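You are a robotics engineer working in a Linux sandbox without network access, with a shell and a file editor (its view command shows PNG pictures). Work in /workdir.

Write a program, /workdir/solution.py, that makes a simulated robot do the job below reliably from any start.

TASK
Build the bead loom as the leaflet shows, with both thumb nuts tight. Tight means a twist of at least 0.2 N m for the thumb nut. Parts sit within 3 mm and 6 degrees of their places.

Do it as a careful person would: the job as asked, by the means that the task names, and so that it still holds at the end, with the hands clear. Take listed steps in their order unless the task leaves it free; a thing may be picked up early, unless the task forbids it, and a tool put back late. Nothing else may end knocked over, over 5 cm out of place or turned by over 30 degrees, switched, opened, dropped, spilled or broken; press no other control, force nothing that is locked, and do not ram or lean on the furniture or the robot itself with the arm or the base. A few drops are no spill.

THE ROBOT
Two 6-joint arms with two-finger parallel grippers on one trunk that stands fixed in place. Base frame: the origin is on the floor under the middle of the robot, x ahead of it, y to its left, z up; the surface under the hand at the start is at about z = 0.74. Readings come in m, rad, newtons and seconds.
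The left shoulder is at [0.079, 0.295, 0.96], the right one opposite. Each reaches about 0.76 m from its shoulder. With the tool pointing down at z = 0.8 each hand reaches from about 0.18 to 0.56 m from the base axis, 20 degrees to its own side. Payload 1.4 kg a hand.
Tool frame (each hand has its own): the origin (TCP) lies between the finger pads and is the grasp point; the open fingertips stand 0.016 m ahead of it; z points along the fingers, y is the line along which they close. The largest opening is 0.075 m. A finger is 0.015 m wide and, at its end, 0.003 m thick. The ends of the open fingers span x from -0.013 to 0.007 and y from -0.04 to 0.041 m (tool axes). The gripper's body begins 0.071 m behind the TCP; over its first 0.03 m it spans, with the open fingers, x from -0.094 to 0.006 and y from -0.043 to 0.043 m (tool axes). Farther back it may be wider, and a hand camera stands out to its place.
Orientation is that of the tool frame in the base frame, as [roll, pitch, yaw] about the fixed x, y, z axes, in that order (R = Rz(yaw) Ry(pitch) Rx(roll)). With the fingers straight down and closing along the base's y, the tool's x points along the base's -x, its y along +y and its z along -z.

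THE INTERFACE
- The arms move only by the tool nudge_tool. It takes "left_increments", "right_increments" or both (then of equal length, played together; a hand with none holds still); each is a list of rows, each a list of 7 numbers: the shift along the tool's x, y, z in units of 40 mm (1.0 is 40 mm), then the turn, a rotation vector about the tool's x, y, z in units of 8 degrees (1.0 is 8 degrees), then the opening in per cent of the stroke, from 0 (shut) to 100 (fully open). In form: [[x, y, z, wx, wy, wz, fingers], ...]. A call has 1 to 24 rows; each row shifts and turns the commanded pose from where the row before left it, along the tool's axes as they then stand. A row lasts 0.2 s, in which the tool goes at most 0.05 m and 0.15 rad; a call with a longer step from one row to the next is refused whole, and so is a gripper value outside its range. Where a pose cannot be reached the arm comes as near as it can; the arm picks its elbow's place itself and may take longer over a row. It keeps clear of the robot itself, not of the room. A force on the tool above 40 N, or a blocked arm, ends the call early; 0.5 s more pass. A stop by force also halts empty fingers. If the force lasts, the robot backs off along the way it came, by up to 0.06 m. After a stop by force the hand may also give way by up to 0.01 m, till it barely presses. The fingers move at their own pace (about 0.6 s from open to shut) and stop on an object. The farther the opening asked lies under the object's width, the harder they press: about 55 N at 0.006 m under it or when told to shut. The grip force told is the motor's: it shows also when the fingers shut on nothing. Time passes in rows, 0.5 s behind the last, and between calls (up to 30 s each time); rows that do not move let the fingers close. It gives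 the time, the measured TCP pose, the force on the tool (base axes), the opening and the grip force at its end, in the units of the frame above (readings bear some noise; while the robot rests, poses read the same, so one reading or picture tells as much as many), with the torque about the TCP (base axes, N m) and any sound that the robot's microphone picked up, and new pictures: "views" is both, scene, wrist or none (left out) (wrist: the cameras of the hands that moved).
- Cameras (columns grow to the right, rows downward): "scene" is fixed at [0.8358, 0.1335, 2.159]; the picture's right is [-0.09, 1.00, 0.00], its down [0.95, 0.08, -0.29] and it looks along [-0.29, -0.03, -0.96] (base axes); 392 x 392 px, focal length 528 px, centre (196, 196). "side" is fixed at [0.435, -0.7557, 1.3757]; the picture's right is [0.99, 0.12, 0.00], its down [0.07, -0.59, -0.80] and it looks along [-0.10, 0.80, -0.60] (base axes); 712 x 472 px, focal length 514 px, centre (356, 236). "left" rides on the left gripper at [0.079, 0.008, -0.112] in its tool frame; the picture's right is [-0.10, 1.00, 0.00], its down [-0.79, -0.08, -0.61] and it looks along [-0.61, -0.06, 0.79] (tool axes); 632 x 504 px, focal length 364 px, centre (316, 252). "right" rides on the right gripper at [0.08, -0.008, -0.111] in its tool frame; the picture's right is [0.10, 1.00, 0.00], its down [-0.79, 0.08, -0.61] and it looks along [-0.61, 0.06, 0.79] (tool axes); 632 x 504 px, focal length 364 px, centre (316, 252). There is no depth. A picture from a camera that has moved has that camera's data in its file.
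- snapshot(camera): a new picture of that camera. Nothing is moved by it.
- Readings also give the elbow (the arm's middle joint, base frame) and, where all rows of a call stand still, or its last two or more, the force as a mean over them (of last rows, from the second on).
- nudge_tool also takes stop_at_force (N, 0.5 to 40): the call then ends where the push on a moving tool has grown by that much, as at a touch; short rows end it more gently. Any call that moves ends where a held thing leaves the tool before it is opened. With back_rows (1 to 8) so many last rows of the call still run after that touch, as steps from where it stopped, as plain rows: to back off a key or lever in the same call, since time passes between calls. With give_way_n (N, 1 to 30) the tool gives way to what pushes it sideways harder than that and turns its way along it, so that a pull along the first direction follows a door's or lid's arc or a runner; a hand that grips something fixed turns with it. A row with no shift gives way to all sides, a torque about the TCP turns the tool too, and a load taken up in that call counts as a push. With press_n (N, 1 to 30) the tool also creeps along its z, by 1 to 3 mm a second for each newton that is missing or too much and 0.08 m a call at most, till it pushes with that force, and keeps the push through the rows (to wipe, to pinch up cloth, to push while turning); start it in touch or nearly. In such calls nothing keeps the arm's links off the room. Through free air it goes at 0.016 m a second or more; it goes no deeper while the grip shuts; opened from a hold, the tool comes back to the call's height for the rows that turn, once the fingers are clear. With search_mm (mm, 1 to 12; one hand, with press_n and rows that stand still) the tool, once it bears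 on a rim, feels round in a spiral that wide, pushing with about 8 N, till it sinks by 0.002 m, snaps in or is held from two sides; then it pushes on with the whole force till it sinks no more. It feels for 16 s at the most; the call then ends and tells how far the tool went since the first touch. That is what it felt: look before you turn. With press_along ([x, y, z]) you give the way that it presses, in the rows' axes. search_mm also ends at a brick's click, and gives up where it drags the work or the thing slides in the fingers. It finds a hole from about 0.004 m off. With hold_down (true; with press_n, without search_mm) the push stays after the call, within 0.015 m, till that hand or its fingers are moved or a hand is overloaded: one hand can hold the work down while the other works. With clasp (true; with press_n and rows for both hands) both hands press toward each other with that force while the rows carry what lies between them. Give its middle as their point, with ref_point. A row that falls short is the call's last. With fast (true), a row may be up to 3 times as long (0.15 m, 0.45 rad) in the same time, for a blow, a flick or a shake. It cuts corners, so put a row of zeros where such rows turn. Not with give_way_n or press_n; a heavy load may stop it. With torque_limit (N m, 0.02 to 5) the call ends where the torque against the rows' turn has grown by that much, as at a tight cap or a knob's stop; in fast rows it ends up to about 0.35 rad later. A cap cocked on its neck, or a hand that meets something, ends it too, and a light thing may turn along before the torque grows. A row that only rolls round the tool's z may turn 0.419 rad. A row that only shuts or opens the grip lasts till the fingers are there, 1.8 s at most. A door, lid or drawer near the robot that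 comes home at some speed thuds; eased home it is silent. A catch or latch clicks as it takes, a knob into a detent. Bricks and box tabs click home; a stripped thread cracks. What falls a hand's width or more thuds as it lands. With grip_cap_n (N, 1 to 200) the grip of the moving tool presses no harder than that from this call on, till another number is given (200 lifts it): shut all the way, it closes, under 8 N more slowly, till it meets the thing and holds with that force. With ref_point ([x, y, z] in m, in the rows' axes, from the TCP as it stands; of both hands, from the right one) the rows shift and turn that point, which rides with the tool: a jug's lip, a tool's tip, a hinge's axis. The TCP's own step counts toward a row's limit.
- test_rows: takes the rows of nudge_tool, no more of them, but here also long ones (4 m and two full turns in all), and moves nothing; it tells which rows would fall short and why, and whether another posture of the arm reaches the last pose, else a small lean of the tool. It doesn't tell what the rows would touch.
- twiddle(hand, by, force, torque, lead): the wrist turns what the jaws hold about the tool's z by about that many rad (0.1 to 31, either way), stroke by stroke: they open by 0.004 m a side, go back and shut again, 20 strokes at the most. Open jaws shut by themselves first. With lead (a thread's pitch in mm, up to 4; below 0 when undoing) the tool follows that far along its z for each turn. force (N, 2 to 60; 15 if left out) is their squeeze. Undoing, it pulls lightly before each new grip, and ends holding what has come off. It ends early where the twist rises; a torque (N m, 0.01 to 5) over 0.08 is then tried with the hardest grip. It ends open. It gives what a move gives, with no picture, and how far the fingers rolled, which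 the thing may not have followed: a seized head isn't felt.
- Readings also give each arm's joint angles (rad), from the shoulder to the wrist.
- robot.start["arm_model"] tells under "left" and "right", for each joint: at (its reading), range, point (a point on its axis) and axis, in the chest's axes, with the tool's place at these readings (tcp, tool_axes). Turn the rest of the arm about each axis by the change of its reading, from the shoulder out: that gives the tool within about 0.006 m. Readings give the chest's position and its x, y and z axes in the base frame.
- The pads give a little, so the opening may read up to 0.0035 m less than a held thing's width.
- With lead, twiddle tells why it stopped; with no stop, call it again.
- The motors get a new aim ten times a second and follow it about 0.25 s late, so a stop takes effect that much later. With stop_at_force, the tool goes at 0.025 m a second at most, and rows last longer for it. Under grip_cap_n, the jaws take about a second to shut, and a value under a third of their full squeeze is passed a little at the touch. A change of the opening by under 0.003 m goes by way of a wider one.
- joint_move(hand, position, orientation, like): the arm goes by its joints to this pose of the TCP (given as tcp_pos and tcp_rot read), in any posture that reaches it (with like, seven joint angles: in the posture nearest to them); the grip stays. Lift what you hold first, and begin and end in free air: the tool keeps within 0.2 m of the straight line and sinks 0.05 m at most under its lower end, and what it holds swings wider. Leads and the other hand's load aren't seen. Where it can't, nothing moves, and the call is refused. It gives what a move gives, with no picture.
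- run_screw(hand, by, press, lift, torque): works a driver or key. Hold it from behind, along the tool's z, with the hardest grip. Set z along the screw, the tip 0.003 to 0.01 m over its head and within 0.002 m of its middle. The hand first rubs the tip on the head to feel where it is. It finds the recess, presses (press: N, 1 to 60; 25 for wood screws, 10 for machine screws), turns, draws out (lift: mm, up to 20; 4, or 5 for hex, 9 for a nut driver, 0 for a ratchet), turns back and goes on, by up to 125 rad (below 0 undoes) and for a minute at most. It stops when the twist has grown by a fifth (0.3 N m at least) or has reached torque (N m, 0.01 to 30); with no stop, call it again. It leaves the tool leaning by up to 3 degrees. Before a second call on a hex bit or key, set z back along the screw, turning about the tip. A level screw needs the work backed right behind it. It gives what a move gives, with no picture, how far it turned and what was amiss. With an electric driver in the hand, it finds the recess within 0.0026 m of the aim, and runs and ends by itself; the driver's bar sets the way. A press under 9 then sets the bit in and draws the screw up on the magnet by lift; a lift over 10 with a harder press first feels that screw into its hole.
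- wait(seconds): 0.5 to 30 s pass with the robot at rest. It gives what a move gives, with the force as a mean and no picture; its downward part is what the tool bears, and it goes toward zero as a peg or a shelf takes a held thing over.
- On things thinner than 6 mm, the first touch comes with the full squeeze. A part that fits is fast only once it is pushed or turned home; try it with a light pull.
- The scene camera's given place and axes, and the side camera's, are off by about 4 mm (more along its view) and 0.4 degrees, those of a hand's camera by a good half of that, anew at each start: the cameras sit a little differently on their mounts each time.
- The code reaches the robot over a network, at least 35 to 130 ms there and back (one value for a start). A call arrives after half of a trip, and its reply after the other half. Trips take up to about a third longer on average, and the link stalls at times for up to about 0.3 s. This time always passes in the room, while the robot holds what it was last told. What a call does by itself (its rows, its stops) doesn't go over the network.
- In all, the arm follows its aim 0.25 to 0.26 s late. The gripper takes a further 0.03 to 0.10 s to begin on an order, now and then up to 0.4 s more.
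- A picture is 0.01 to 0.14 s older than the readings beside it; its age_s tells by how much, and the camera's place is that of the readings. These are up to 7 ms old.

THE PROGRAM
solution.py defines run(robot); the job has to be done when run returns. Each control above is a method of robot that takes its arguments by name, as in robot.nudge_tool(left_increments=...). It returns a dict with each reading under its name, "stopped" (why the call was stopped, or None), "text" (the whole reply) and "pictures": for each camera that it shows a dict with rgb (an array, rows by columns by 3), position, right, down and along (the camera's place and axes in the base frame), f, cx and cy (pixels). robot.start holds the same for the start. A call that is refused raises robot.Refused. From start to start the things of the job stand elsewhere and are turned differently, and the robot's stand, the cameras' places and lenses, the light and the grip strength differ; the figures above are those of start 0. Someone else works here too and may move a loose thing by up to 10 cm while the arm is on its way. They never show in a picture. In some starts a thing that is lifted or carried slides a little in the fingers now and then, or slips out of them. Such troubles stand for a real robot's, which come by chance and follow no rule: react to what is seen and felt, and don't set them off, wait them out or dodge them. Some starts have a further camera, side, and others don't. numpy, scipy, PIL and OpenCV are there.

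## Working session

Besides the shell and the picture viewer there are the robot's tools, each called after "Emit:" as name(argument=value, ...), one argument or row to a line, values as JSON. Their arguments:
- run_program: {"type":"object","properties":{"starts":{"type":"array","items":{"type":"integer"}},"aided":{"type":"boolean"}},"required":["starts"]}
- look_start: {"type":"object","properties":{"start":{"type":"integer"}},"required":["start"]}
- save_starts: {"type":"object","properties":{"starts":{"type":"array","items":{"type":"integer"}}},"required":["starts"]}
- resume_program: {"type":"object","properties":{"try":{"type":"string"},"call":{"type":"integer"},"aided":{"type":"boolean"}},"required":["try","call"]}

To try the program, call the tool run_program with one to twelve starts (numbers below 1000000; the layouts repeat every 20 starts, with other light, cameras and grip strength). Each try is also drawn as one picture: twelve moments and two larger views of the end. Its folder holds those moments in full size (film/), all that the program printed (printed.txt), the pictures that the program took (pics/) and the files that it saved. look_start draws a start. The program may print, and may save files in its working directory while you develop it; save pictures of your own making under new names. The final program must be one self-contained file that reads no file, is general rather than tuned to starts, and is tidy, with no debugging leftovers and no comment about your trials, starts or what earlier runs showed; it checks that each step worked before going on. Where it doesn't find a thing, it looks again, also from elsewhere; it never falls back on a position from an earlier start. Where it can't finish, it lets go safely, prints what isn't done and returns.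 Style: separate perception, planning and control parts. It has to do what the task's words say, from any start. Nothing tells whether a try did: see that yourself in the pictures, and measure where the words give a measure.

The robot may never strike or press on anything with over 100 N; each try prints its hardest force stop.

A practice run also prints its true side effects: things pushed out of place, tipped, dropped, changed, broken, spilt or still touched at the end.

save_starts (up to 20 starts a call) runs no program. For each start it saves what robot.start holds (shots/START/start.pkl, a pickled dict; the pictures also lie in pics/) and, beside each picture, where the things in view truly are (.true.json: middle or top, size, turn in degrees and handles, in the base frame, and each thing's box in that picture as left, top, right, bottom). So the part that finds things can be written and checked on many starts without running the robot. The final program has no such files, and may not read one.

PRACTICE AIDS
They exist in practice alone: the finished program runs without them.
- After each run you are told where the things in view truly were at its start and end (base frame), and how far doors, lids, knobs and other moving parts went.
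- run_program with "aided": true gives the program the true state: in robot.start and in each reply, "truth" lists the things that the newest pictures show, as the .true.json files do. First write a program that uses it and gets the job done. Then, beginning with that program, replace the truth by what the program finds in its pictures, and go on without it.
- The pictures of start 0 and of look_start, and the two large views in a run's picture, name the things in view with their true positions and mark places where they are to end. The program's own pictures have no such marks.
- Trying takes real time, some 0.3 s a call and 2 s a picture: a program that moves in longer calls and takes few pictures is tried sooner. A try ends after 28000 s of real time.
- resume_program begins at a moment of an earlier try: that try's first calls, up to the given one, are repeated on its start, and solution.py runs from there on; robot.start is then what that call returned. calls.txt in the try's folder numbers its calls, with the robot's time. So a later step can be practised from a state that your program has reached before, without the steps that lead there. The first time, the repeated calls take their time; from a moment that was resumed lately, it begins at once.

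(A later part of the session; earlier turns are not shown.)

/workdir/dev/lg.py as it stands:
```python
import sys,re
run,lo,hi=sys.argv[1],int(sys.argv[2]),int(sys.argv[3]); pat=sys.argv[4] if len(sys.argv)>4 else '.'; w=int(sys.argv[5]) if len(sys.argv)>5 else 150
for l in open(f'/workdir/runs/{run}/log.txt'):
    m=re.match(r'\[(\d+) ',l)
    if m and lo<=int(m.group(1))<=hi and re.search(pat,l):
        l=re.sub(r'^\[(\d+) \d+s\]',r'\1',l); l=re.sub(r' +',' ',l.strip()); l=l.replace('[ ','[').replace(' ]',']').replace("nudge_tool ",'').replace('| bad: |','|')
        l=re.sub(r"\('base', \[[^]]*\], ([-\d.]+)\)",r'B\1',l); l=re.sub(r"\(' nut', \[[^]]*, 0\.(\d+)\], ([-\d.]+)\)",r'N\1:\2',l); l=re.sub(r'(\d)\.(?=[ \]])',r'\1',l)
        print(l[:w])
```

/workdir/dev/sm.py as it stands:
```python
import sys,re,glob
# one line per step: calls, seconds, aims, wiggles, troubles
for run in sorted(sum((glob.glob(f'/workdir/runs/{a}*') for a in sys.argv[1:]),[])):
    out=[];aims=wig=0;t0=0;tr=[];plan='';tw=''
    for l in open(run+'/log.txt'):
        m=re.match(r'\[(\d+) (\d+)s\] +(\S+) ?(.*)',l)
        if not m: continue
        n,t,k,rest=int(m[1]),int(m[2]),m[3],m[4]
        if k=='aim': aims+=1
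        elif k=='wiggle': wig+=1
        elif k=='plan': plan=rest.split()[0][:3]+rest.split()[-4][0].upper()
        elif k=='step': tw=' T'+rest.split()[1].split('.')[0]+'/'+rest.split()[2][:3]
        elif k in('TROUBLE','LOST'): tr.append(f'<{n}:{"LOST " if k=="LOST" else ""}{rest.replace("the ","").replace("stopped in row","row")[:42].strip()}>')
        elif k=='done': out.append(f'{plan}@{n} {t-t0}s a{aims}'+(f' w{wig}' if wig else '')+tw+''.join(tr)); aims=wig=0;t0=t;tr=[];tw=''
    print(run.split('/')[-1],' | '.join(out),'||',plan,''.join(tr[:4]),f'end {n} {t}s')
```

Emit:
run_program(
  starts=[110,111,112,113,114,115,116,117,118,119],
  aided=true,
)

```text
start 110: the program ran to its end; ended at 1021 s after 413 calls; force stops 0; side effects: none; picture: runs/026_start110/film.png
truly, at the start (base frame, m): loom base middle [0.48, 0.03, 0.766], turned -90.0 degrees; loom cheek middle [0.332, 0.312, 0.785], turned 2.0 degrees; loom cheek middle [0.334, 0.264, 0.785], turned 2.0 degrees; warp roller middle [0.561, 0.296, 0.76], turned -96.0 degrees; spring reed middle [0.556, 0.248, 0.76], turned -96.0 degrees; clamp bar middle [0.558, 0.402, 0.745], turned 71.0 degrees; teal thread spool middle [0.589, -0.35, 0.758], turned 103.0 degrees; loom cheek middle [0.405, -0.211, 0.785], turned 2.0 degrees; loom cheek middle [0.407, -0.259, 0.785], turned 2.0 degrees; warp roller middle [0.566, -0.216, 0.76], turned -89.0 degrees; spring reed middle [0.567, -0.265, 0.76], turned -89.0 degrees; clamp bar middle [0.302, -0.372, 0.745], turned -25.0 degrees; red thread spool middle [0.464, 0.361, 0.758], turned 81.0 degrees; thumb nut middle [0.587, 0.05, 0.747], turned -110.0 degrees; thumb nut middle [0.327, 0.2, 0.747], turned -123.0 degrees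; cheek stand middle [0.342, 0.288, 0.748], turned 2.0 degrees
truly, at the end (base frame, m): loom base middle [0.477, 0.03, 0.766], turned -90.0 degrees; loom cheek middle [0.433, 0.147, 0.787], turned 90.0 degrees; loom cheek middle [0.522, 0.146, 0.787], turned 90.0 degrees; warp roller middle [0.477, 0.177, 0.792], turned -90.0 degrees; spring reed middle [0.476, 0.141, 0.819], turned -90.0 degrees; clamp bar middle [0.477, 0.112, 0.775], turned 90.0 degrees; teal thread spool middle [0.477, 0.054, 0.776], turned 148.0 degrees; loom cheek middle [0.521, -0.086, 0.787], turned -90.0 degrees; loom cheek middle [0.431, -0.086, 0.787], turned -90.0 degrees; warp roller middle [0.474, -0.116, 0.792], turned -90.0 degrees; spring reed middle [0.475, -0.08, 0.819], turned -90.0 degrees; clamp bar middle [0.476, -0.051, 0.775], turned -90.0 degrees; red thread spool middle [0.476, 0.006, 0.776], turned 6.0 degrees; thumb nut middle [0.476, -0.052, 0.787], turned 139.0 degrees; thumb nut middle [0.477, 0.112, 0.787], turned 156.0 degrees; cheek stand middle [0.342, 0.288, 0.748], turned 2.0 degrees
The loom is built and both nuts are tight.

start 111: the program ran to its end; ended at 1063 s after 426 calls; force stops 0; side effects: none; picture: runs/026_start111/film.png
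truly, at the start (base frame, m): loom base middle [0.487, 0.065, 0.766], turned -92.0 degrees; loom cheek middle [0.421, 0.367, 0.785], turned 4.0 degrees; loom cheek middle [0.424, 0.32, 0.785], turned 4.0 degrees; warp roller middle [0.646, 0.3, 0.76], turned -79.0 degrees; spring reed middle [0.655, 0.252, 0.76], turned -79.0 degrees; clamp bar middle [0.457, 0.523, 0.745], turned -152.0 degrees; teal thread spool middle [0.507, -0.338, 0.758], turned 13.0 degrees; loom cheek middle [0.449, -0.16, 0.785], turned -15.0 degrees; loom cheek middle [0.436, -0.206, 0.785], turned -15.0 degrees; warp roller middle [0.643, -0.088, 0.76], turned -76.0 degrees; spring reed middle [0.655, -0.136, 0.76], turned -76.0 degrees; clamp bar middle [0.373, -0.374, 0.745], turned 4.0 degrees; red thread spool middle [0.336, 0.18, 0.758], turned 112.0 degrees; thumb nut middle [0.349, 0.061, 0.747], turned -56.0 degrees; thumb nut middle [0.672, -0.009, 0.747], turned 60.0 degrees; cheek stand middle [0.451, -0.186, 0.748], turned -15.0 degrees
truly, at the end (base frame, m): loom base middle [0.484, 0.064, 0.766], turned -93.0 degrees; loom cheek middle [0.445, 0.182, 0.787], turned 87.0 degrees; loom cheek middle [0.535, 0.178, 0.787], turned 87.0 degrees; warp roller middle [0.491, 0.21, 0.792], turned -93.0 degrees; spring reed middle [0.488, 0.174, 0.819], turned -93.0 degrees; clamp bar middle [0.488, 0.146, 0.775], turned 87.0 degrees; teal thread spool middle [0.486, 0.088, 0.776], turned 54.0 degrees; loom cheek middle [0.523, -0.054, 0.787], turned -93.0 degrees; loom cheek middle [0.434, -0.05, 0.787], turned -93.0 degrees; warp roller middle [0.477, -0.082, 0.792], turned -93.0 degrees; spring reed middle [0.478, -0.046, 0.819], turned -93.0 degrees; clamp bar middle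 [0.481, -0.018, 0.775], turned 87.0 degrees; red thread spool middle [0.482, 0.04, 0.776], turned 62.0 degrees; thumb nut middle [0.48, -0.018, 0.787], turned -126.0 degrees; thumb nut middle [0.488, 0.146, 0.787], turned 2.0 degrees; cheek stand middle [0.432, 0.344, 0.748], turned 4.0 degrees
The loom is built and both nuts are tight.

start 112: the program ran to its end; ended at 1047 s after 419 calls; force stops 0; side effects: none; picture: runs/026_start112/film.png
truly, at the start (base frame, m): loom base middle [0.474, 0.084, 0.766], turned -88.0 degrees; loom cheek middle [0.304, 0.389, 0.785], turned -24.0 degrees; loom cheek middle [0.285, 0.345, 0.785], turned -24.0 degrees; warp roller middle [0.533, 0.358, 0.76], turned -95.0 degrees; spring reed middle [0.528, 0.31, 0.76], turned -95.0 degrees; clamp bar middle [0.431, 0.486, 0.745], turned 52.0 degrees; teal thread spool middle [0.278, -0.4, 0.758], turned -35.0 degrees; loom cheek middle [0.323, -0.179, 0.785], turned 8.0 degrees; loom cheek middle [0.329, -0.226, 0.785], turned 8.0 degrees; warp roller middle [0.46, -0.152, 0.76], turned -87.0 degrees; spring reed middle [0.462, -0.2, 0.76], turned -87.0 degrees; clamp bar middle [0.598, -0.244, 0.745], turned -18.0 degrees; red thread spool middle [0.288, 0.076, 0.758], turned 83.0 degrees; thumb nut middle [0.259, 0.27, 0.747], turned 147.0 degrees; thumb nut middle [0.459, -0.285, 0.747], turned -84.0 degrees; cheek stand middle [0.335, -0.201, 0.748], turned 8.0 degrees
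truly, at the end (base frame, m): loom base middle [0.472, 0.085, 0.766], turned -89.0 degrees; loom cheek middle [0.429, -0.031, 0.787], turned -89.0 degrees; loom cheek middle [0.515, 0.202, 0.787], turned 91.0 degrees; warp roller middle [0.468, 0.232, 0.792], turned -89.0 degrees; spring reed middle [0.469, 0.196, 0.819], turned -89.0 degrees; clamp bar middle [0.47, 0.167, 0.775], turned 91.0 degrees; teal thread spool middle [0.472, 0.109, 0.776], turned 87.0 degrees; loom cheek middle [0.425, 0.201, 0.787], turned 91.0 degrees; loom cheek middle [0.519, -0.029, 0.787], turned -89.0 degrees; warp roller middle [0.473, -0.06, 0.792], turned -89.0 degrees; spring reed middle [0.473, -0.025, 0.819], turned -89.0 degrees; clamp bar middle [0.474, 0.004, 0.775], turned -89.0 degrees; red thread spool middle [0.472, 0.061, 0.776], turned 84.0 degrees; thumb nut middle [0.47, 0.167, 0.787], turned -174.0 degrees; thumb nut middle [0.473, 0.004, 0.787], turned -89.0 degrees; cheek stand middle [0.303, 0.364, 0.748], turned -24.0 degrees
The loom is built and both nuts are tight.

start 113: the program ran to its end; ended at 1091 s after 447 calls; force stops 0; side effects: none; picture: runs/026_start113/film.png
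truly, at the start (base frame, m): loom base middle [0.511, 0.115, 0.766], turned -91.0 degrees; loom cheek middle [0.397, 0.428, 0.785], turned -4.0 degrees; loom cheek middle [0.394, 0.38, 0.785], turned -4.0 degrees; warp roller middle [0.589, 0.409, 0.76], turned -72.0 degrees; spring reed middle [0.604, 0.363, 0.76], turned -72.0 degrees; clamp bar middle [0.647, 0.571, 0.745], turned -150.0 degrees; teal thread spool middle [0.48, -0.295, 0.758], turned -134.0 degrees; loom cheek middle [0.427, -0.103, 0.785], turned -1.0 degrees; loom cheek middle [0.426, -0.151, 0.785], turned -1.0 degrees; warp roller middle [0.691, -0.078, 0.76], turned -117.0 degrees; spring reed middle [0.669, -0.121, 0.76], turned -117.0 degrees; clamp bar middle [0.373, 0.108, 0.745], turned -131.0 degrees; red thread spool middle [0.471, 0.589, 0.758], turned 116.0 degrees; thumb nut middle [0.632, 0.288, 0.747], turned -45.0 degrees; thumb nut middle [0.454, -0.222, 0.747], turned 88.0 degrees; cheek stand middle [0.405, 0.403, 0.748], turned -4.0 degrees
truly, at the end (base frame, m): loom base middle [0.506, 0.117, 0.766], turned -92.0 degrees; loom cheek middle [0.548, -0.001, 0.787], turned -92.0 degrees; loom cheek middle [0.465, 0.234, 0.787], turned 88.0 degrees; warp roller middle [0.51, 0.263, 0.792], turned -92.0 degrees; spring reed middle [0.508, 0.227, 0.819], turned -91.0 degrees; clamp bar middle [0.504, 0.035, 0.775], turned -93.0 degrees; teal thread spool middle [0.507, 0.14, 0.776], turned -90.0 degrees; loom cheek middle [0.554, 0.231, 0.787], turned 88.0 degrees; loom cheek middle [0.458, 0.002, 0.787], turned -92.0 degrees; warp roller middle [0.502, -0.029, 0.792], turned -92.0 degrees; spring reed middle [0.502, 0.007, 0.819], turned -91.0 degrees; clamp bar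 middle [0.508, 0.198, 0.775], turned -92.0 degrees; red thread spool middle [0.505, 0.092, 0.776], turned 24.0 degrees; thumb nut middle [0.509, 0.199, 0.787], turned -99.0 degrees; thumb nut middle [0.504, 0.035, 0.787], turned 47.0 degrees; cheek stand middle [0.405, 0.403, 0.748], turned -4.0 degrees
The loom is built and both nuts are tight.

start 114: the program ran to its end; ended at 1029 s after 419 calls; force stops 0; side effects: none; picture: runs/026_start114/film.png
truly, at the start (base frame, m): loom base middle [0.511, -0.032, 0.766], turned -92.0 degrees; loom cheek middle [0.377, 0.276, 0.785], turned 12.0 degrees; loom cheek middle [0.387, 0.229, 0.785], turned 12.0 degrees; warp roller middle [0.558, 0.25, 0.76], turned -84.0 degrees; spring reed middle [0.564, 0.202, 0.76], turned -84.0 degrees; clamp bar middle [0.342, 0.428, 0.745], turned 118.0 degrees; teal thread spool middle [0.37, -0.448, 0.758], turned 136.0 degrees; loom cheek middle [0.352, -0.251, 0.785], turned -23.0 degrees; loom cheek middle [0.334, -0.295, 0.785], turned -23.0 degrees; warp roller middle [0.489, -0.295, 0.76], turned -80.0 degrees; spring reed middle [0.498, -0.343, 0.76], turned -80.0 degrees; clamp bar middle [0.315, -0.115, 0.745], turned 176.0 degrees; red thread spool middle [0.46, 0.351, 0.758], turned -14.0 degrees; thumb nut middle [0.269, 0.155, 0.747], turned 80.0 degrees; thumb nut middle [0.288, 0.095, 0.747], turned -90.0 degrees; cheek stand middle [0.351, -0.276, 0.748], turned -23.0 degrees
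truly, at the end (base frame, m): loom base middle [0.503, -0.027, 0.766], turned -96.0 degrees; loom cheek middle [0.56, 0.083, 0.787], turned 84.0 degrees; loom cheek middle [0.47, 0.093, 0.787], turned 84.0 degrees; warp roller middle [0.518, 0.118, 0.792], turned -96.0 degrees; spring reed middle [0.513, 0.082, 0.819], turned -96.0 degrees; clamp bar middle [0.512, 0.053, 0.775], turned 83.0 degrees; teal thread spool middle [0.505, -0.003, 0.776], turned -155.0 degrees; loom cheek middle [0.535, -0.148, 0.787], turned -96.0 degrees; loom cheek middle [0.446, -0.138, 0.787], turned -96.0 degrees; warp roller middle [0.486, -0.173, 0.792], turned -96.0 degrees; spring reed middle [0.491, -0.137, 0.819], turned -96.0 degrees; clamp bar middle [0.495, -0.11, 0.775], turned 85.0 degrees; red thread spool middle [0.5, -0.051, 0.776], turned -35.0 degrees; thumb nut middle [0.494, -0.109, 0.787], turned -36.0 degrees; thumb nut middle [0.511, 0.054, 0.787], turned -90.0 degrees; cheek stand middle [0.352, -0.276, 0.748], turned -23.0 degrees
The loom is built and both nuts are tight.

start 115: the program ran to its end; ended at 1125 s after 451 calls; force stops 0; side effects: none; picture: runs/026_start115/film.png
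truly, at the start (base frame, m): loom base middle [0.472, 0.12, 0.766], turned -76.0 degrees; loom cheek middle [0.312, 0.404, 0.785], turned 6.0 degrees; loom cheek middle [0.316, 0.357, 0.785], turned 6.0 degrees; warp roller middle [0.46, 0.414, 0.76], turned -71.0 degrees; spring reed middle [0.476, 0.368, 0.76], turned -71.0 degrees; clamp bar middle [0.366, 0.56, 0.745], turned 5.0 degrees; teal thread spool middle [0.361, -0.27, 0.758], turned -136.0 degrees; loom cheek middle [0.325, -0.157, 0.785], turned -5.0 degrees; loom cheek middle [0.321, -0.205, 0.785], turned -5.0 degrees; warp roller middle [0.477, -0.14, 0.76], turned -101.0 degrees; spring reed middle [0.468, -0.188, 0.76], turned -101.0 degrees; clamp bar middle [0.235, -0.188, 0.745], turned 9.0 degrees; red thread spool middle [0.422, 0.545, 0.758], turned 158.0 degrees; thumb nut middle [0.26, 0.559, 0.747], turned 118.0 degrees; thumb nut middle [0.459, -0.254, 0.747], turned -162.0 degrees; cheek stand middle [0.332, -0.182, 0.748], turned -5.0 degrees
truly, at the end (base frame, m): loom base middle [0.467, 0.12, 0.766], turned -76.0 degrees; loom cheek middle [0.395, 0.222, 0.787], turned 104.0 degrees; loom cheek middle [0.483, 0.244, 0.787], turned 104.0 degrees; warp roller middle [0.432, 0.262, 0.792], turned -76.0 degrees; spring reed middle [0.44, 0.227, 0.819], turned -76.0 degrees; clamp bar middle [0.448, 0.2, 0.775], turned -76.0 degrees; teal thread spool middle [0.461, 0.144, 0.776], turned -92.0 degrees; loom cheek middle [0.452, -0.003, 0.787], turned -76.0 degrees; loom cheek middle [0.539, 0.019, 0.787], turned -76.0 degrees; warp roller middle [0.503, -0.021, 0.792], turned -76.0 degrees; spring reed middle [0.493, 0.013, 0.819], turned -76.0 degrees; clamp bar middle [0.487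, 0.041, 0.775], turned -76.0 degrees; red thread spool middle [0.473, 0.098, 0.776], turned 97.0 degrees; thumb nut middle [0.447, 0.2, 0.787], turned 8.0 degrees; thumb nut middle [0.488, 0.041, 0.787], turned 174.0 degrees; cheek stand middle [0.323, 0.381, 0.748], turned 5.0 degrees
The loom is built and both nuts are tight.

start 116: the program ran to its end; ended at 1021 s after 403 calls; force stops 0; side effects: none; picture: runs/026_start116/film.png
truly, at the start (base frame, m): loom base middle [0.512, 0.065, 0.766], turned -85.0 degrees; loom cheek middle [0.354, 0.323, 0.785], turned -22.0 degrees; loom cheek middle [0.336, 0.279, 0.785], turned -22.0 degrees; warp roller middle [0.483, 0.385, 0.76], turned -88.0 degrees; spring reed middle [0.484, 0.337, 0.76], turned -88.0 degrees; clamp bar middle [0.412, 0.544, 0.745], turned 77.0 degrees; teal thread spool middle [0.356, 0.067, 0.758], turned 130.0 degrees; loom cheek middle [0.333, -0.171, 0.785], turned -1.0 degrees; loom cheek middle [0.332, -0.219, 0.785], turned -1.0 degrees; warp roller middle [0.529, -0.182, 0.76], turned -65.0 degrees; spring reed middle [0.549, -0.226, 0.76], turned -65.0 degrees; clamp bar middle [0.362, -0.388, 0.745], turned 149.0 degrees; red thread spool middle [0.673, 0.361, 0.758], turned 115.0 degrees; thumb nut middle [0.345, 0.187, 0.747], turned -146.0 degrees; thumb nut middle [0.434, -0.257, 0.747], turned 101.0 degrees; cheek stand middle [0.353, 0.298, 0.748], turned -22.0 degrees
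truly, at the end (base frame, m): loom base middle [0.511, 0.065, 0.766], turned -85.0 degrees; loom cheek middle [0.476, -0.055, 0.787], turned -86.0 degrees; loom cheek middle [0.457, 0.177, 0.787], turned 95.0 degrees; warp roller middle [0.499, 0.21, 0.792], turned -85.0 degrees; spring reed middle [0.484, 0.338, 0.76], turned -88.0 degrees; clamp bar middle [0.504, 0.146, 0.775], turned 95.0 degrees; teal thread spool middle [0.356, 0.067, 0.758], turned 130.0 degrees; loom cheek middle [0.546, 0.184, 0.787], turned 95.0 degrees; loom cheek middle [0.565, -0.047, 0.787], turned -85.0 degrees; warp roller middle [0.522, -0.081, 0.792], turned -85.0 degrees; spring reed middle [0.549, -0.226, 0.76], turned -65.0 degrees; clamp bar middle [0.518, -0.017, 0.775], turned 95.0 degrees; red thread spool middle [0.673, 0.361, 0.758], turned 115.0 degrees; thumb nut middle [0.504, 0.146, 0.787], turned 167.0 degrees; thumb nut middle [0.518, -0.017, 0.787], turned 71.0 degrees; cheek stand middle [0.353, 0.298, 0.748], turned -22.0 degrees
Setback: stopped in row 7 (left hand): the held thing left the tool; the commanded pose is now the measured one.
Setback: the reed cannot be brought to its place.
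Setback: the reed cannot be brought to its place.
Setback: the reed cannot be brought to its place.
Setback: the reed cannot be brought to its place.
Setback: the reed cannot be brought to its place.
Setback: the reed cannot be brought to its place.
Setback: the reed cannot be brought to its place.
Setback: the reed cannot be brought to its place.
Setback: the reed cannot be brought to its place.
Not done: reed, reed, teal spool, red spool

start 117: the program ran to its end; ended at 1106 s after 450 calls; force stops 0; side effects: none; picture: runs/026_start117/film.png
truly, at the start (base frame, m): loom base middle [0.472, 0.047, 0.766], turned -86.0 degrees; loom cheek middle [0.396, 0.32, 0.785], turned 5.0 degrees; loom cheek middle [0.4, 0.272, 0.785], turned 5.0 degrees; warp roller middle [0.656, 0.3, 0.76], turned -69.0 degrees; spring reed middle [0.673, 0.255, 0.76], turned -69.0 degrees; clamp bar middle [0.373, 0.476, 0.745], turned -88.0 degrees; teal thread spool middle [0.387, -0.353, 0.758], turned -19.0 degrees; loom cheek middle [0.361, -0.215, 0.785], turned 24.0 degrees; loom cheek middle [0.38, -0.259, 0.785], turned 24.0 degrees; warp roller middle [0.519, -0.178, 0.76], turned -87.0 degrees; spring reed middle [0.522, -0.226, 0.76], turned -87.0 degrees; clamp bar middle [0.328, -0.073, 0.745], turned -10.0 degrees; red thread spool middle [0.329, 0.388, 0.758], turned 117.0 degrees; thumb nut middle [0.322, 0.16, 0.747], turned 96.0 degrees; thumb nut middle [0.588, -0.022, 0.747], turned -159.0 degrees; cheek stand middle [0.379, -0.233, 0.748], turned 24.0 degrees
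truly, at the end (base frame, m): loom base middle [0.469, 0.047, 0.766], turned -87.0 degrees; loom cheek middle [0.417, 0.16, 0.787], turned 93.0 degrees; loom cheek middle [0.507, 0.166, 0.787], turned 93.0 degrees; warp roller middle [0.459, 0.193, 0.792], turned -87.0 degrees; spring reed middle [0.461, 0.157, 0.819], turned -87.0 degrees; clamp bar middle [0.464, 0.129, 0.775], turned -87.0 degrees; teal thread spool middle [0.467, 0.071, 0.776], turned 45.0 degrees; loom cheek middle [0.521, -0.066, 0.787], turned -86.0 degrees; loom cheek middle [0.431, -0.072, 0.787], turned -87.0 degrees; warp roller middle [0.479, -0.099, 0.792], turned -86.0 degrees; spring reed middle [0.474, -0.063, 0.819], turned -87.0 degrees; clamp bar middle [0.474, -0.035, 0.775], turned -86.0 degrees; red thread spool middle [0.471, 0.023, 0.776], turned 45.0 degrees; thumb nut middle [0.464, 0.129, 0.787], turned 65.0 degrees; thumb nut middle [0.474, -0.035, 0.787], turned 122.0 degrees; cheek stand middle [0.406, 0.297, 0.748], turned 5.0 degrees
Setback: stopped in row 9 (right hand): the held thing left the tool; the commanded pose is now the measured one.
The loom is built and both nuts are tight.

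start 118: the program ran to its end; ended at 1147 s after 457 calls; force stops 0; side effects: none; picture: runs/026_start118/film.png
truly, at the start (base frame, m): loom base middle [0.475, -0.01, 0.766], turned -81.0 degrees; loom cheek middle [0.364, 0.301, 0.785], turned -14.0 degrees; loom cheek middle [0.353, 0.254, 0.785], turned -14.0 degrees; warp roller middle [0.582, 0.279, 0.76], turned -88.0 degrees; spring reed middle [0.584, 0.231, 0.76], turned -88.0 degrees; clamp bar middle [0.484, 0.383, 0.745], turned -117.0 degrees; teal thread spool middle [0.609, -0.1, 0.758], turned -92.0 degrees; loom cheek middle [0.35, -0.262, 0.785], turned -29.0 degrees; loom cheek middle [0.327, -0.304, 0.785], turned -29.0 degrees; warp roller middle [0.509, -0.246, 0.76], turned -96.0 degrees; spring reed middle [0.504, -0.294, 0.76], turned -96.0 degrees; clamp bar middle [0.462, -0.391, 0.745], turned -38.0 degrees; red thread spool middle [0.576, 0.357, 0.758], turned 39.0 degrees; thumb nut middle [0.328, 0.009, 0.747], turned 69.0 degrees; thumb nut middle [0.309, -0.465, 0.747], turned 95.0 degrees; cheek stand middle [0.367, 0.275, 0.748], turned -14.0 degrees
truly, at the end (base frame, m): loom base middle [0.474, -0.01, 0.766], turned -82.0 degrees; loom cheek middle [0.413, 0.098, 0.787], turned 98.0 degrees; loom cheek middle [0.502, 0.111, 0.787], turned 98.0 degrees; warp roller middle [0.452, 0.134, 0.792], turned -82.0 degrees; spring reed middle [0.458, 0.098, 0.819], turned -82.0 degrees; clamp bar middle [0.462, 0.071, 0.775], turned -82.0 degrees; teal thread spool middle [0.47, 0.013, 0.776], turned -83.0 degrees; loom cheek middle [0.535, -0.119, 0.787], turned -82.0 degrees; loom cheek middle [0.446, -0.132, 0.787], turned -82.0 degrees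; warp roller middle [0.494, -0.155, 0.792], turned -82.0 degrees; spring reed middle [0.488, -0.12, 0.819], turned -82.0 degrees; clamp bar middle [0.486, -0.092, 0.775], turned -82.0 degrees; red thread spool middle [0.478, -0.035, 0.776], turned -18.0 degrees; thumb nut middle [0.462, 0.071, 0.787], turned 32.0 degrees; thumb nut middle [0.486, -0.092, 0.787], turned 128.0 degrees; cheek stand middle [0.346, -0.287, 0.748], turned -29.0 degrees
The loom is built and both nuts are tight.

start 119: the program ran to its end; ended at 1131 s after 459 calls; force stops 0; side effects: none; picture: runs/026_start119/film.png
truly, at the start (base frame, m): loom base middle [0.546, -0.033, 0.766], turned 115.0 degrees; loom cheek middle [0.4, 0.243, 0.785], turned -9.0 degrees; loom cheek middle [0.393, 0.196, 0.785], turned -9.0 degrees; warp roller middle [0.567, 0.277, 0.76], turned -95.0 degrees; spring reed middle [0.562, 0.229, 0.76], turned -95.0 degrees; clamp bar middle [0.6, 0.412, 0.745], turned 43.0 degrees; teal thread spool middle [0.36, -0.147, 0.758], turned -103.0 degrees; loom cheek middle [0.412, -0.272, 0.785], turned 1.0 degrees; loom cheek middle [0.413, -0.32, 0.785], turned 1.0 degrees; warp roller middle [0.638, -0.274, 0.76], turned -71.0 degrees; spring reed middle [0.655, -0.32, 0.76], turned -71.0 degrees; clamp bar middle [0.447, -0.449, 0.745], turned 99.0 degrees; red thread spool middle [0.494, 0.401, 0.758], turned 37.0 degrees; thumb nut middle [0.372, -0.048, 0.747], turned 123.0 degrees; thumb nut middle [0.461, -0.396, 0.747], turned -38.0 degrees; cheek stand middle [0.405, 0.218, 0.748], turned -9.0 degrees
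truly, at the end (base frame, m): loom base middle [0.544, -0.032, 0.766], turned 115.0 degrees; loom cheek middle [0.536, 0.092, 0.787], turned 115.0 degrees; loom cheek middle [0.634, -0.118, 0.787], turned -65.0 degrees; warp roller middle [0.483, 0.1, 0.792], turned -65.0 degrees; spring reed middle [0.499, 0.068, 0.819], turned -65.0 degrees; clamp bar middle [0.51, 0.042, 0.775], turned 112.0 degrees; teal thread spool middle [0.534, -0.01, 0.776], turned -108.0 degrees; loom cheek middle [0.553, -0.156, 0.787], turned -65.0 degrees; loom cheek middle [0.454, 0.054, 0.787], turned 115.0 degrees; warp roller middle [0.606, -0.165, 0.792], turned -65.0 degrees; spring reed middle [0.59, -0.133, 0.819], turned -65.0 degrees; clamp bar middle [0.58, -0.106, 0.775], turned 115.0 degrees; red thread spool middle [0.554, -0.054, 0.776], turned 2.0 degrees; thumb nut middle [0.51, 0.042, 0.787], turned 83.0 degrees; thumb nut middle [0.579, -0.107, 0.787], turned -48.0 degrees; cheek stand middle [0.422, -0.296, 0.748], turned 1.0 degrees
Setback: the bar is not where it was.
The loom is built and both nuts are tight.
```

```bash
cd /workdir; python dev/sm.py 026 | cut -c1-620; python dev/lg.py 026_start116 380 403 . 170 | head -50
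```

```text
026_start110 cheL@37 99s a2 | cheL@63 66s a5 w4 | cheR@81 39s a2 | cheR@99 37s a3 | barL@116 36s a3 | barR@135 43s a2 | nutL@214 222s a4 T60/-0. | nutL@297 232s a5 T58/-0. | rolL@316 39s a3 | rolR@333 35s a2 | reeL@351 37s a4 | reeR@367 34s a2 | teaR@386 37s a4 | redL@412 60s a5 || redL  end 413 1021s
026_start111 cheL@38 104s a3 | cheL@55 36s a2 | cheR@76 52s a4 w2 | cheR@95 43s a4 w1 | barL@115 41s a2 | barR@133 40s a3 | nutR@220 246s a9 w1 T59/-0. | nutR@302 229s a6 T53/-0. | rolL@324 47s a4 | rolR@346 49s a7 | reeL@365 42s a4 | reeR@385 44s a6 | teaR@403 35s a3 | redL@425 50s a3 || redL  end 426 1063s
026_start112 cheL@37 106s a3 w1 | cheL@56 42s a5 | cheR@76 46s a4 | cheL@97 47s a4 w1 | barL@116 39s a3 | barR@136 43s a3 | nutL@223 249s a6 T60/-0. | nutR@307 238s a4 T54/0.0 | rolL@325 36s a4 | rolR@343 36s a3 | reeL@360 34s a2 | reeR@377 35s a3 | teaR@397 41s a4 | redL@418 50s a2 w1 || redL  end 419 1047s
026_start113 cheL@43 115s a5 w1 | cheL@65 49s a6 w1 | cheL@83 40s a4 w1 | cheR@105 47s a5 | barL@125 41s a4 | barL@132 20s a1<131:LOST bar [585.7 541.  740. ]> | barL@141 26s a2<140:LOST bar [531.5 514.6 740. ]> | barL@161 40s a4 | nutL@244 229s a7 w1 T57/0.0 | nutR@329 238s a5 T59/0.1 | rolL@346 33s a3 | rolR@369 51s a7 | reeL@386 37s a2 | reeR@407 41s a4 | teaR@424 32s a2 | redL@446 47s a3 || redL  end 447 1091s
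026_start114 cheL@42 114s a6 w1 | cheL@61 42s a4 w1 | cheR@81 42s a4 | cheR@97 36s a2 w1 | barL@117 44s a4 w1 | barR@138 51s a2 w2 | nutL@222 230s a4 T59/2.4 | nutR@305 234s a8 T61/0.1 | rolL@323 37s a2 | rolR@342 39s a4 | reeL@358 33s a2 | reeR@377 39s a5 | teaR@396 39s a4 | redL@417 43s a2 || redL  end 419 1029s
026_start115 cheL@37 98s a2 | cheL@55 39s a3 | cheR@77 52s a6 w1 | cheR@101 62s a5 w4 | barL@122 44s a4 | barR@139 44s a1 | barL@160 50s a3 w1 | nutL@240 224s a4 T53/-0. | nutR@330 253s a10 w1 T61/0.0 | rolL@346 31s a2 | rolR@367 45s a6 | reeL@386 39s a4 | reeR@407 47s a6 w1 | teaR@428 46s a6 | redL@450 47s a3 || redL  end 451 1125s
026_start116 cheL@40 114s a4 w1 | cheL@58 42s a2 w1 | cheR@79 44s a5 | cheL@99 45s a3 w1 | barL@117 35s a3 | barR@139 54s a4 w2 | nutL@219 220s a4 T57/-0. | nutR@350 322s a3 w1 T53/0.0 | rolL@369 38s a3 | rolR@387 36s a3 || reeL <399:row 7 (left hand): held thing left tool; c><399:LOST reed [494.2 335.2 877.2]><402:reed cannot be brought to its place><402:reed cannot be brought to its place> end 403 1020s
026_start117 cheL@42 110s a6 w1 | cheL@60 36s a3 | cheR@80 46s a4 | cheR@113 82s a5 w1<91:row 9 (right hand): held thing left tool;><91:LOST cheek [ 400.5 -249.2  807.3]> | barL@139 52s a9 | barR@161 52s a2 w2 | nutL@239 218s a5 T57/-0. | nutR@329 249s a12 w1 T59/0.0 | rolL@347 39s a2 | rolR@370 47s a8 | reeL@392 47s a6 | reeR@409 34s a3 | teaR@428 42s a3 w1 | redL@449 46s a3 || redL  end 450 1106s
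026_start118 cheL@82 246s a2 | cheL@100 41s a2 w1 | cheR@122 45s a6 | cheR@139 37s a3 w1 | barL@160 54s a3 w3 | barR@181 44s a4 | nutL@261 221s a5 T53/0.0 | nutR@344 224s a7 T54/-0. | rolL@363 39s a3 | rolR@380 34s a2 | reeL@397 35s a3 | reeR@413 32s a2 | teaR@431 34s a4 | redL@456 56s a2 || redL  end 457 1147s
026_start119 cheL@38 112s a3 | cheR@56 40s a2 | cheR@74 35s a4 | cheR@90 36s a2 w1 | barL@109 44s a4 | barR@135 55s a4 w1<113:LOST bar [ 445.7 -452.2  740.1]><113:bar is not where it was> | nutL@222 238s a5 T60/0.0 | nutR@341 317s a4 T53/0.0 | rolL@362 43s a5 | rolR@381 38s a3 | reeL@398 37s a3 | reeR@417 39s a4 | teaR@434 34s a3 | redL@458 58s a3 || redL  end 459 1131s
380 see r base 0.87/122 rolle 0.75/111 | hand [-0.4 0.4 0.3]
380 aim [-0.9 -0.9 -2.5] 0.37
381 see r base 0.86/115 rolle 0.75/111 | hand [-0.2 -0.3 0.1]
381 aim [0.4 -0.8 -1] 0.29
382 see r base 0.87/125 rolle 0.74/111 | bad: reed 0.55/59 | hand [-0.2 -0.1 0.1]
382 at [-0.6 -0 20.4 -0.1 -0.1 -0.1]
383 see r base 0.89/135 rolle 0.70/89 | hand [-0.5 0.1 -0.1]
383 at [-0.6 0.1 6.5 -0.1 -0 -0]
384 see r base 0.81/141 rolle 0.69/72 | hand [-0 0.2 0.1]
384 at [-1.8 -0.1 0.4 -0.1 0.3 0]
387 see r base 0.88/120 rolle 0.81/104 | hand [-0.2 -0.4 0]
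387 seated [-0.9 0 -0.5 -0 -0.2 0.2]
387 done 9
387 plan reed left 0.23 8 12
391 see l rest 0.60/192 reed 0.61/121 | hand [0.3 -0.2 -0.5]
392 see l rest 0.57/165 reed 0.82/119 | hand [-0.4 -0.2 -0]
392 aim [-0.2 0.1 -1.1] 0.13
393 see l rest 0.58/155 reed 0.77/119 | hand [0.1 -0.9 -0]
393 at grasp [1.2 0.4 0.4]
396 see l reed 0.79/81 | hand [0.2 -0.2 -0.3]
396 in hand [-1.5 -0.1 1.2 -0.1 1.4 0.1] 11.00
398 !! | stopped in row 7 (left hand): the held thing left the tool; the commanded pose is now the measured one
399 TROUBLE stopped in row 7 (left hand): the held thing left the tool; the commanded pose is now the measured one
399 LOST reed [494.2 335.2 877.2]
400 see l | hand [-0.1 0.1 -0.4]
400 SWEEP reed 1.8s - [([0.484, 0.338, 0.76], -88.0, 9), ([0.549, -0.226, 0.76], -65.0, 24)]
401 see l | hand [1.2 -0.4 -0.1]
401 found reed [490.2 351.9 745.8] -175.92
401 SWEEP reed 1.5s [496.9 351 745.7] z [0 0 1] x [-1 -0.1 0] [([0.484, 0.338, 0.76], -88.0, 9), ([0.549, -0.226, 0.76], -65.0, 24)]
402 see l reed 0.54/112 | hand [0.1 0.9 -0.4]
402 TROUBLE the reed cannot be brought to its place
402 TROUBLE the reed cannot be brought to its place
402 TROUBLE the reed cannot be brought to its place
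402 TROUBLE the reed cannot be brought to its place
402 TROUBLE the reed cannot be brought to its place
402 TROUBLE the reed cannot be brought to its place
402 TROUBLE the reed cannot be brought to its place
402 TROUBLE the reed cannot be brought to its place
402 TROUBLE the reed cannot be brought to its place
403 cpu 143.75
```

```bash
cd /workdir; ls; wc -l src/*.py; ls runs | tail -30
```

```text
__pycache__
dev
mont.py
pics
runs
shots
solution.py
src
start0
view
   154 src/p0_geometry.py
   234 src/p1_shapes.py
   137 src/p2_estimate.py
   138 src/p3_view.py
   213 src/p4_world.py
   198 src/p5_find.py
   385 src/p6_plan.py
   139 src/p7_arm.py
   526 src/p8_job.py
  2124 total
019_start21
019_start26
019_start29
020_start22
020_start31
020_start33
021_start22
022_start23
022_start28
022_start42
022_start53
023_start23
023_start25
024_start1000
024_start1003
025_start104
025_start105
025_start107
025_start108
025_start109
026_start110
026_start111
026_start112
026_start113
026_start114
026_start115
026_start116
026_start117
026_start118
026_start119
```

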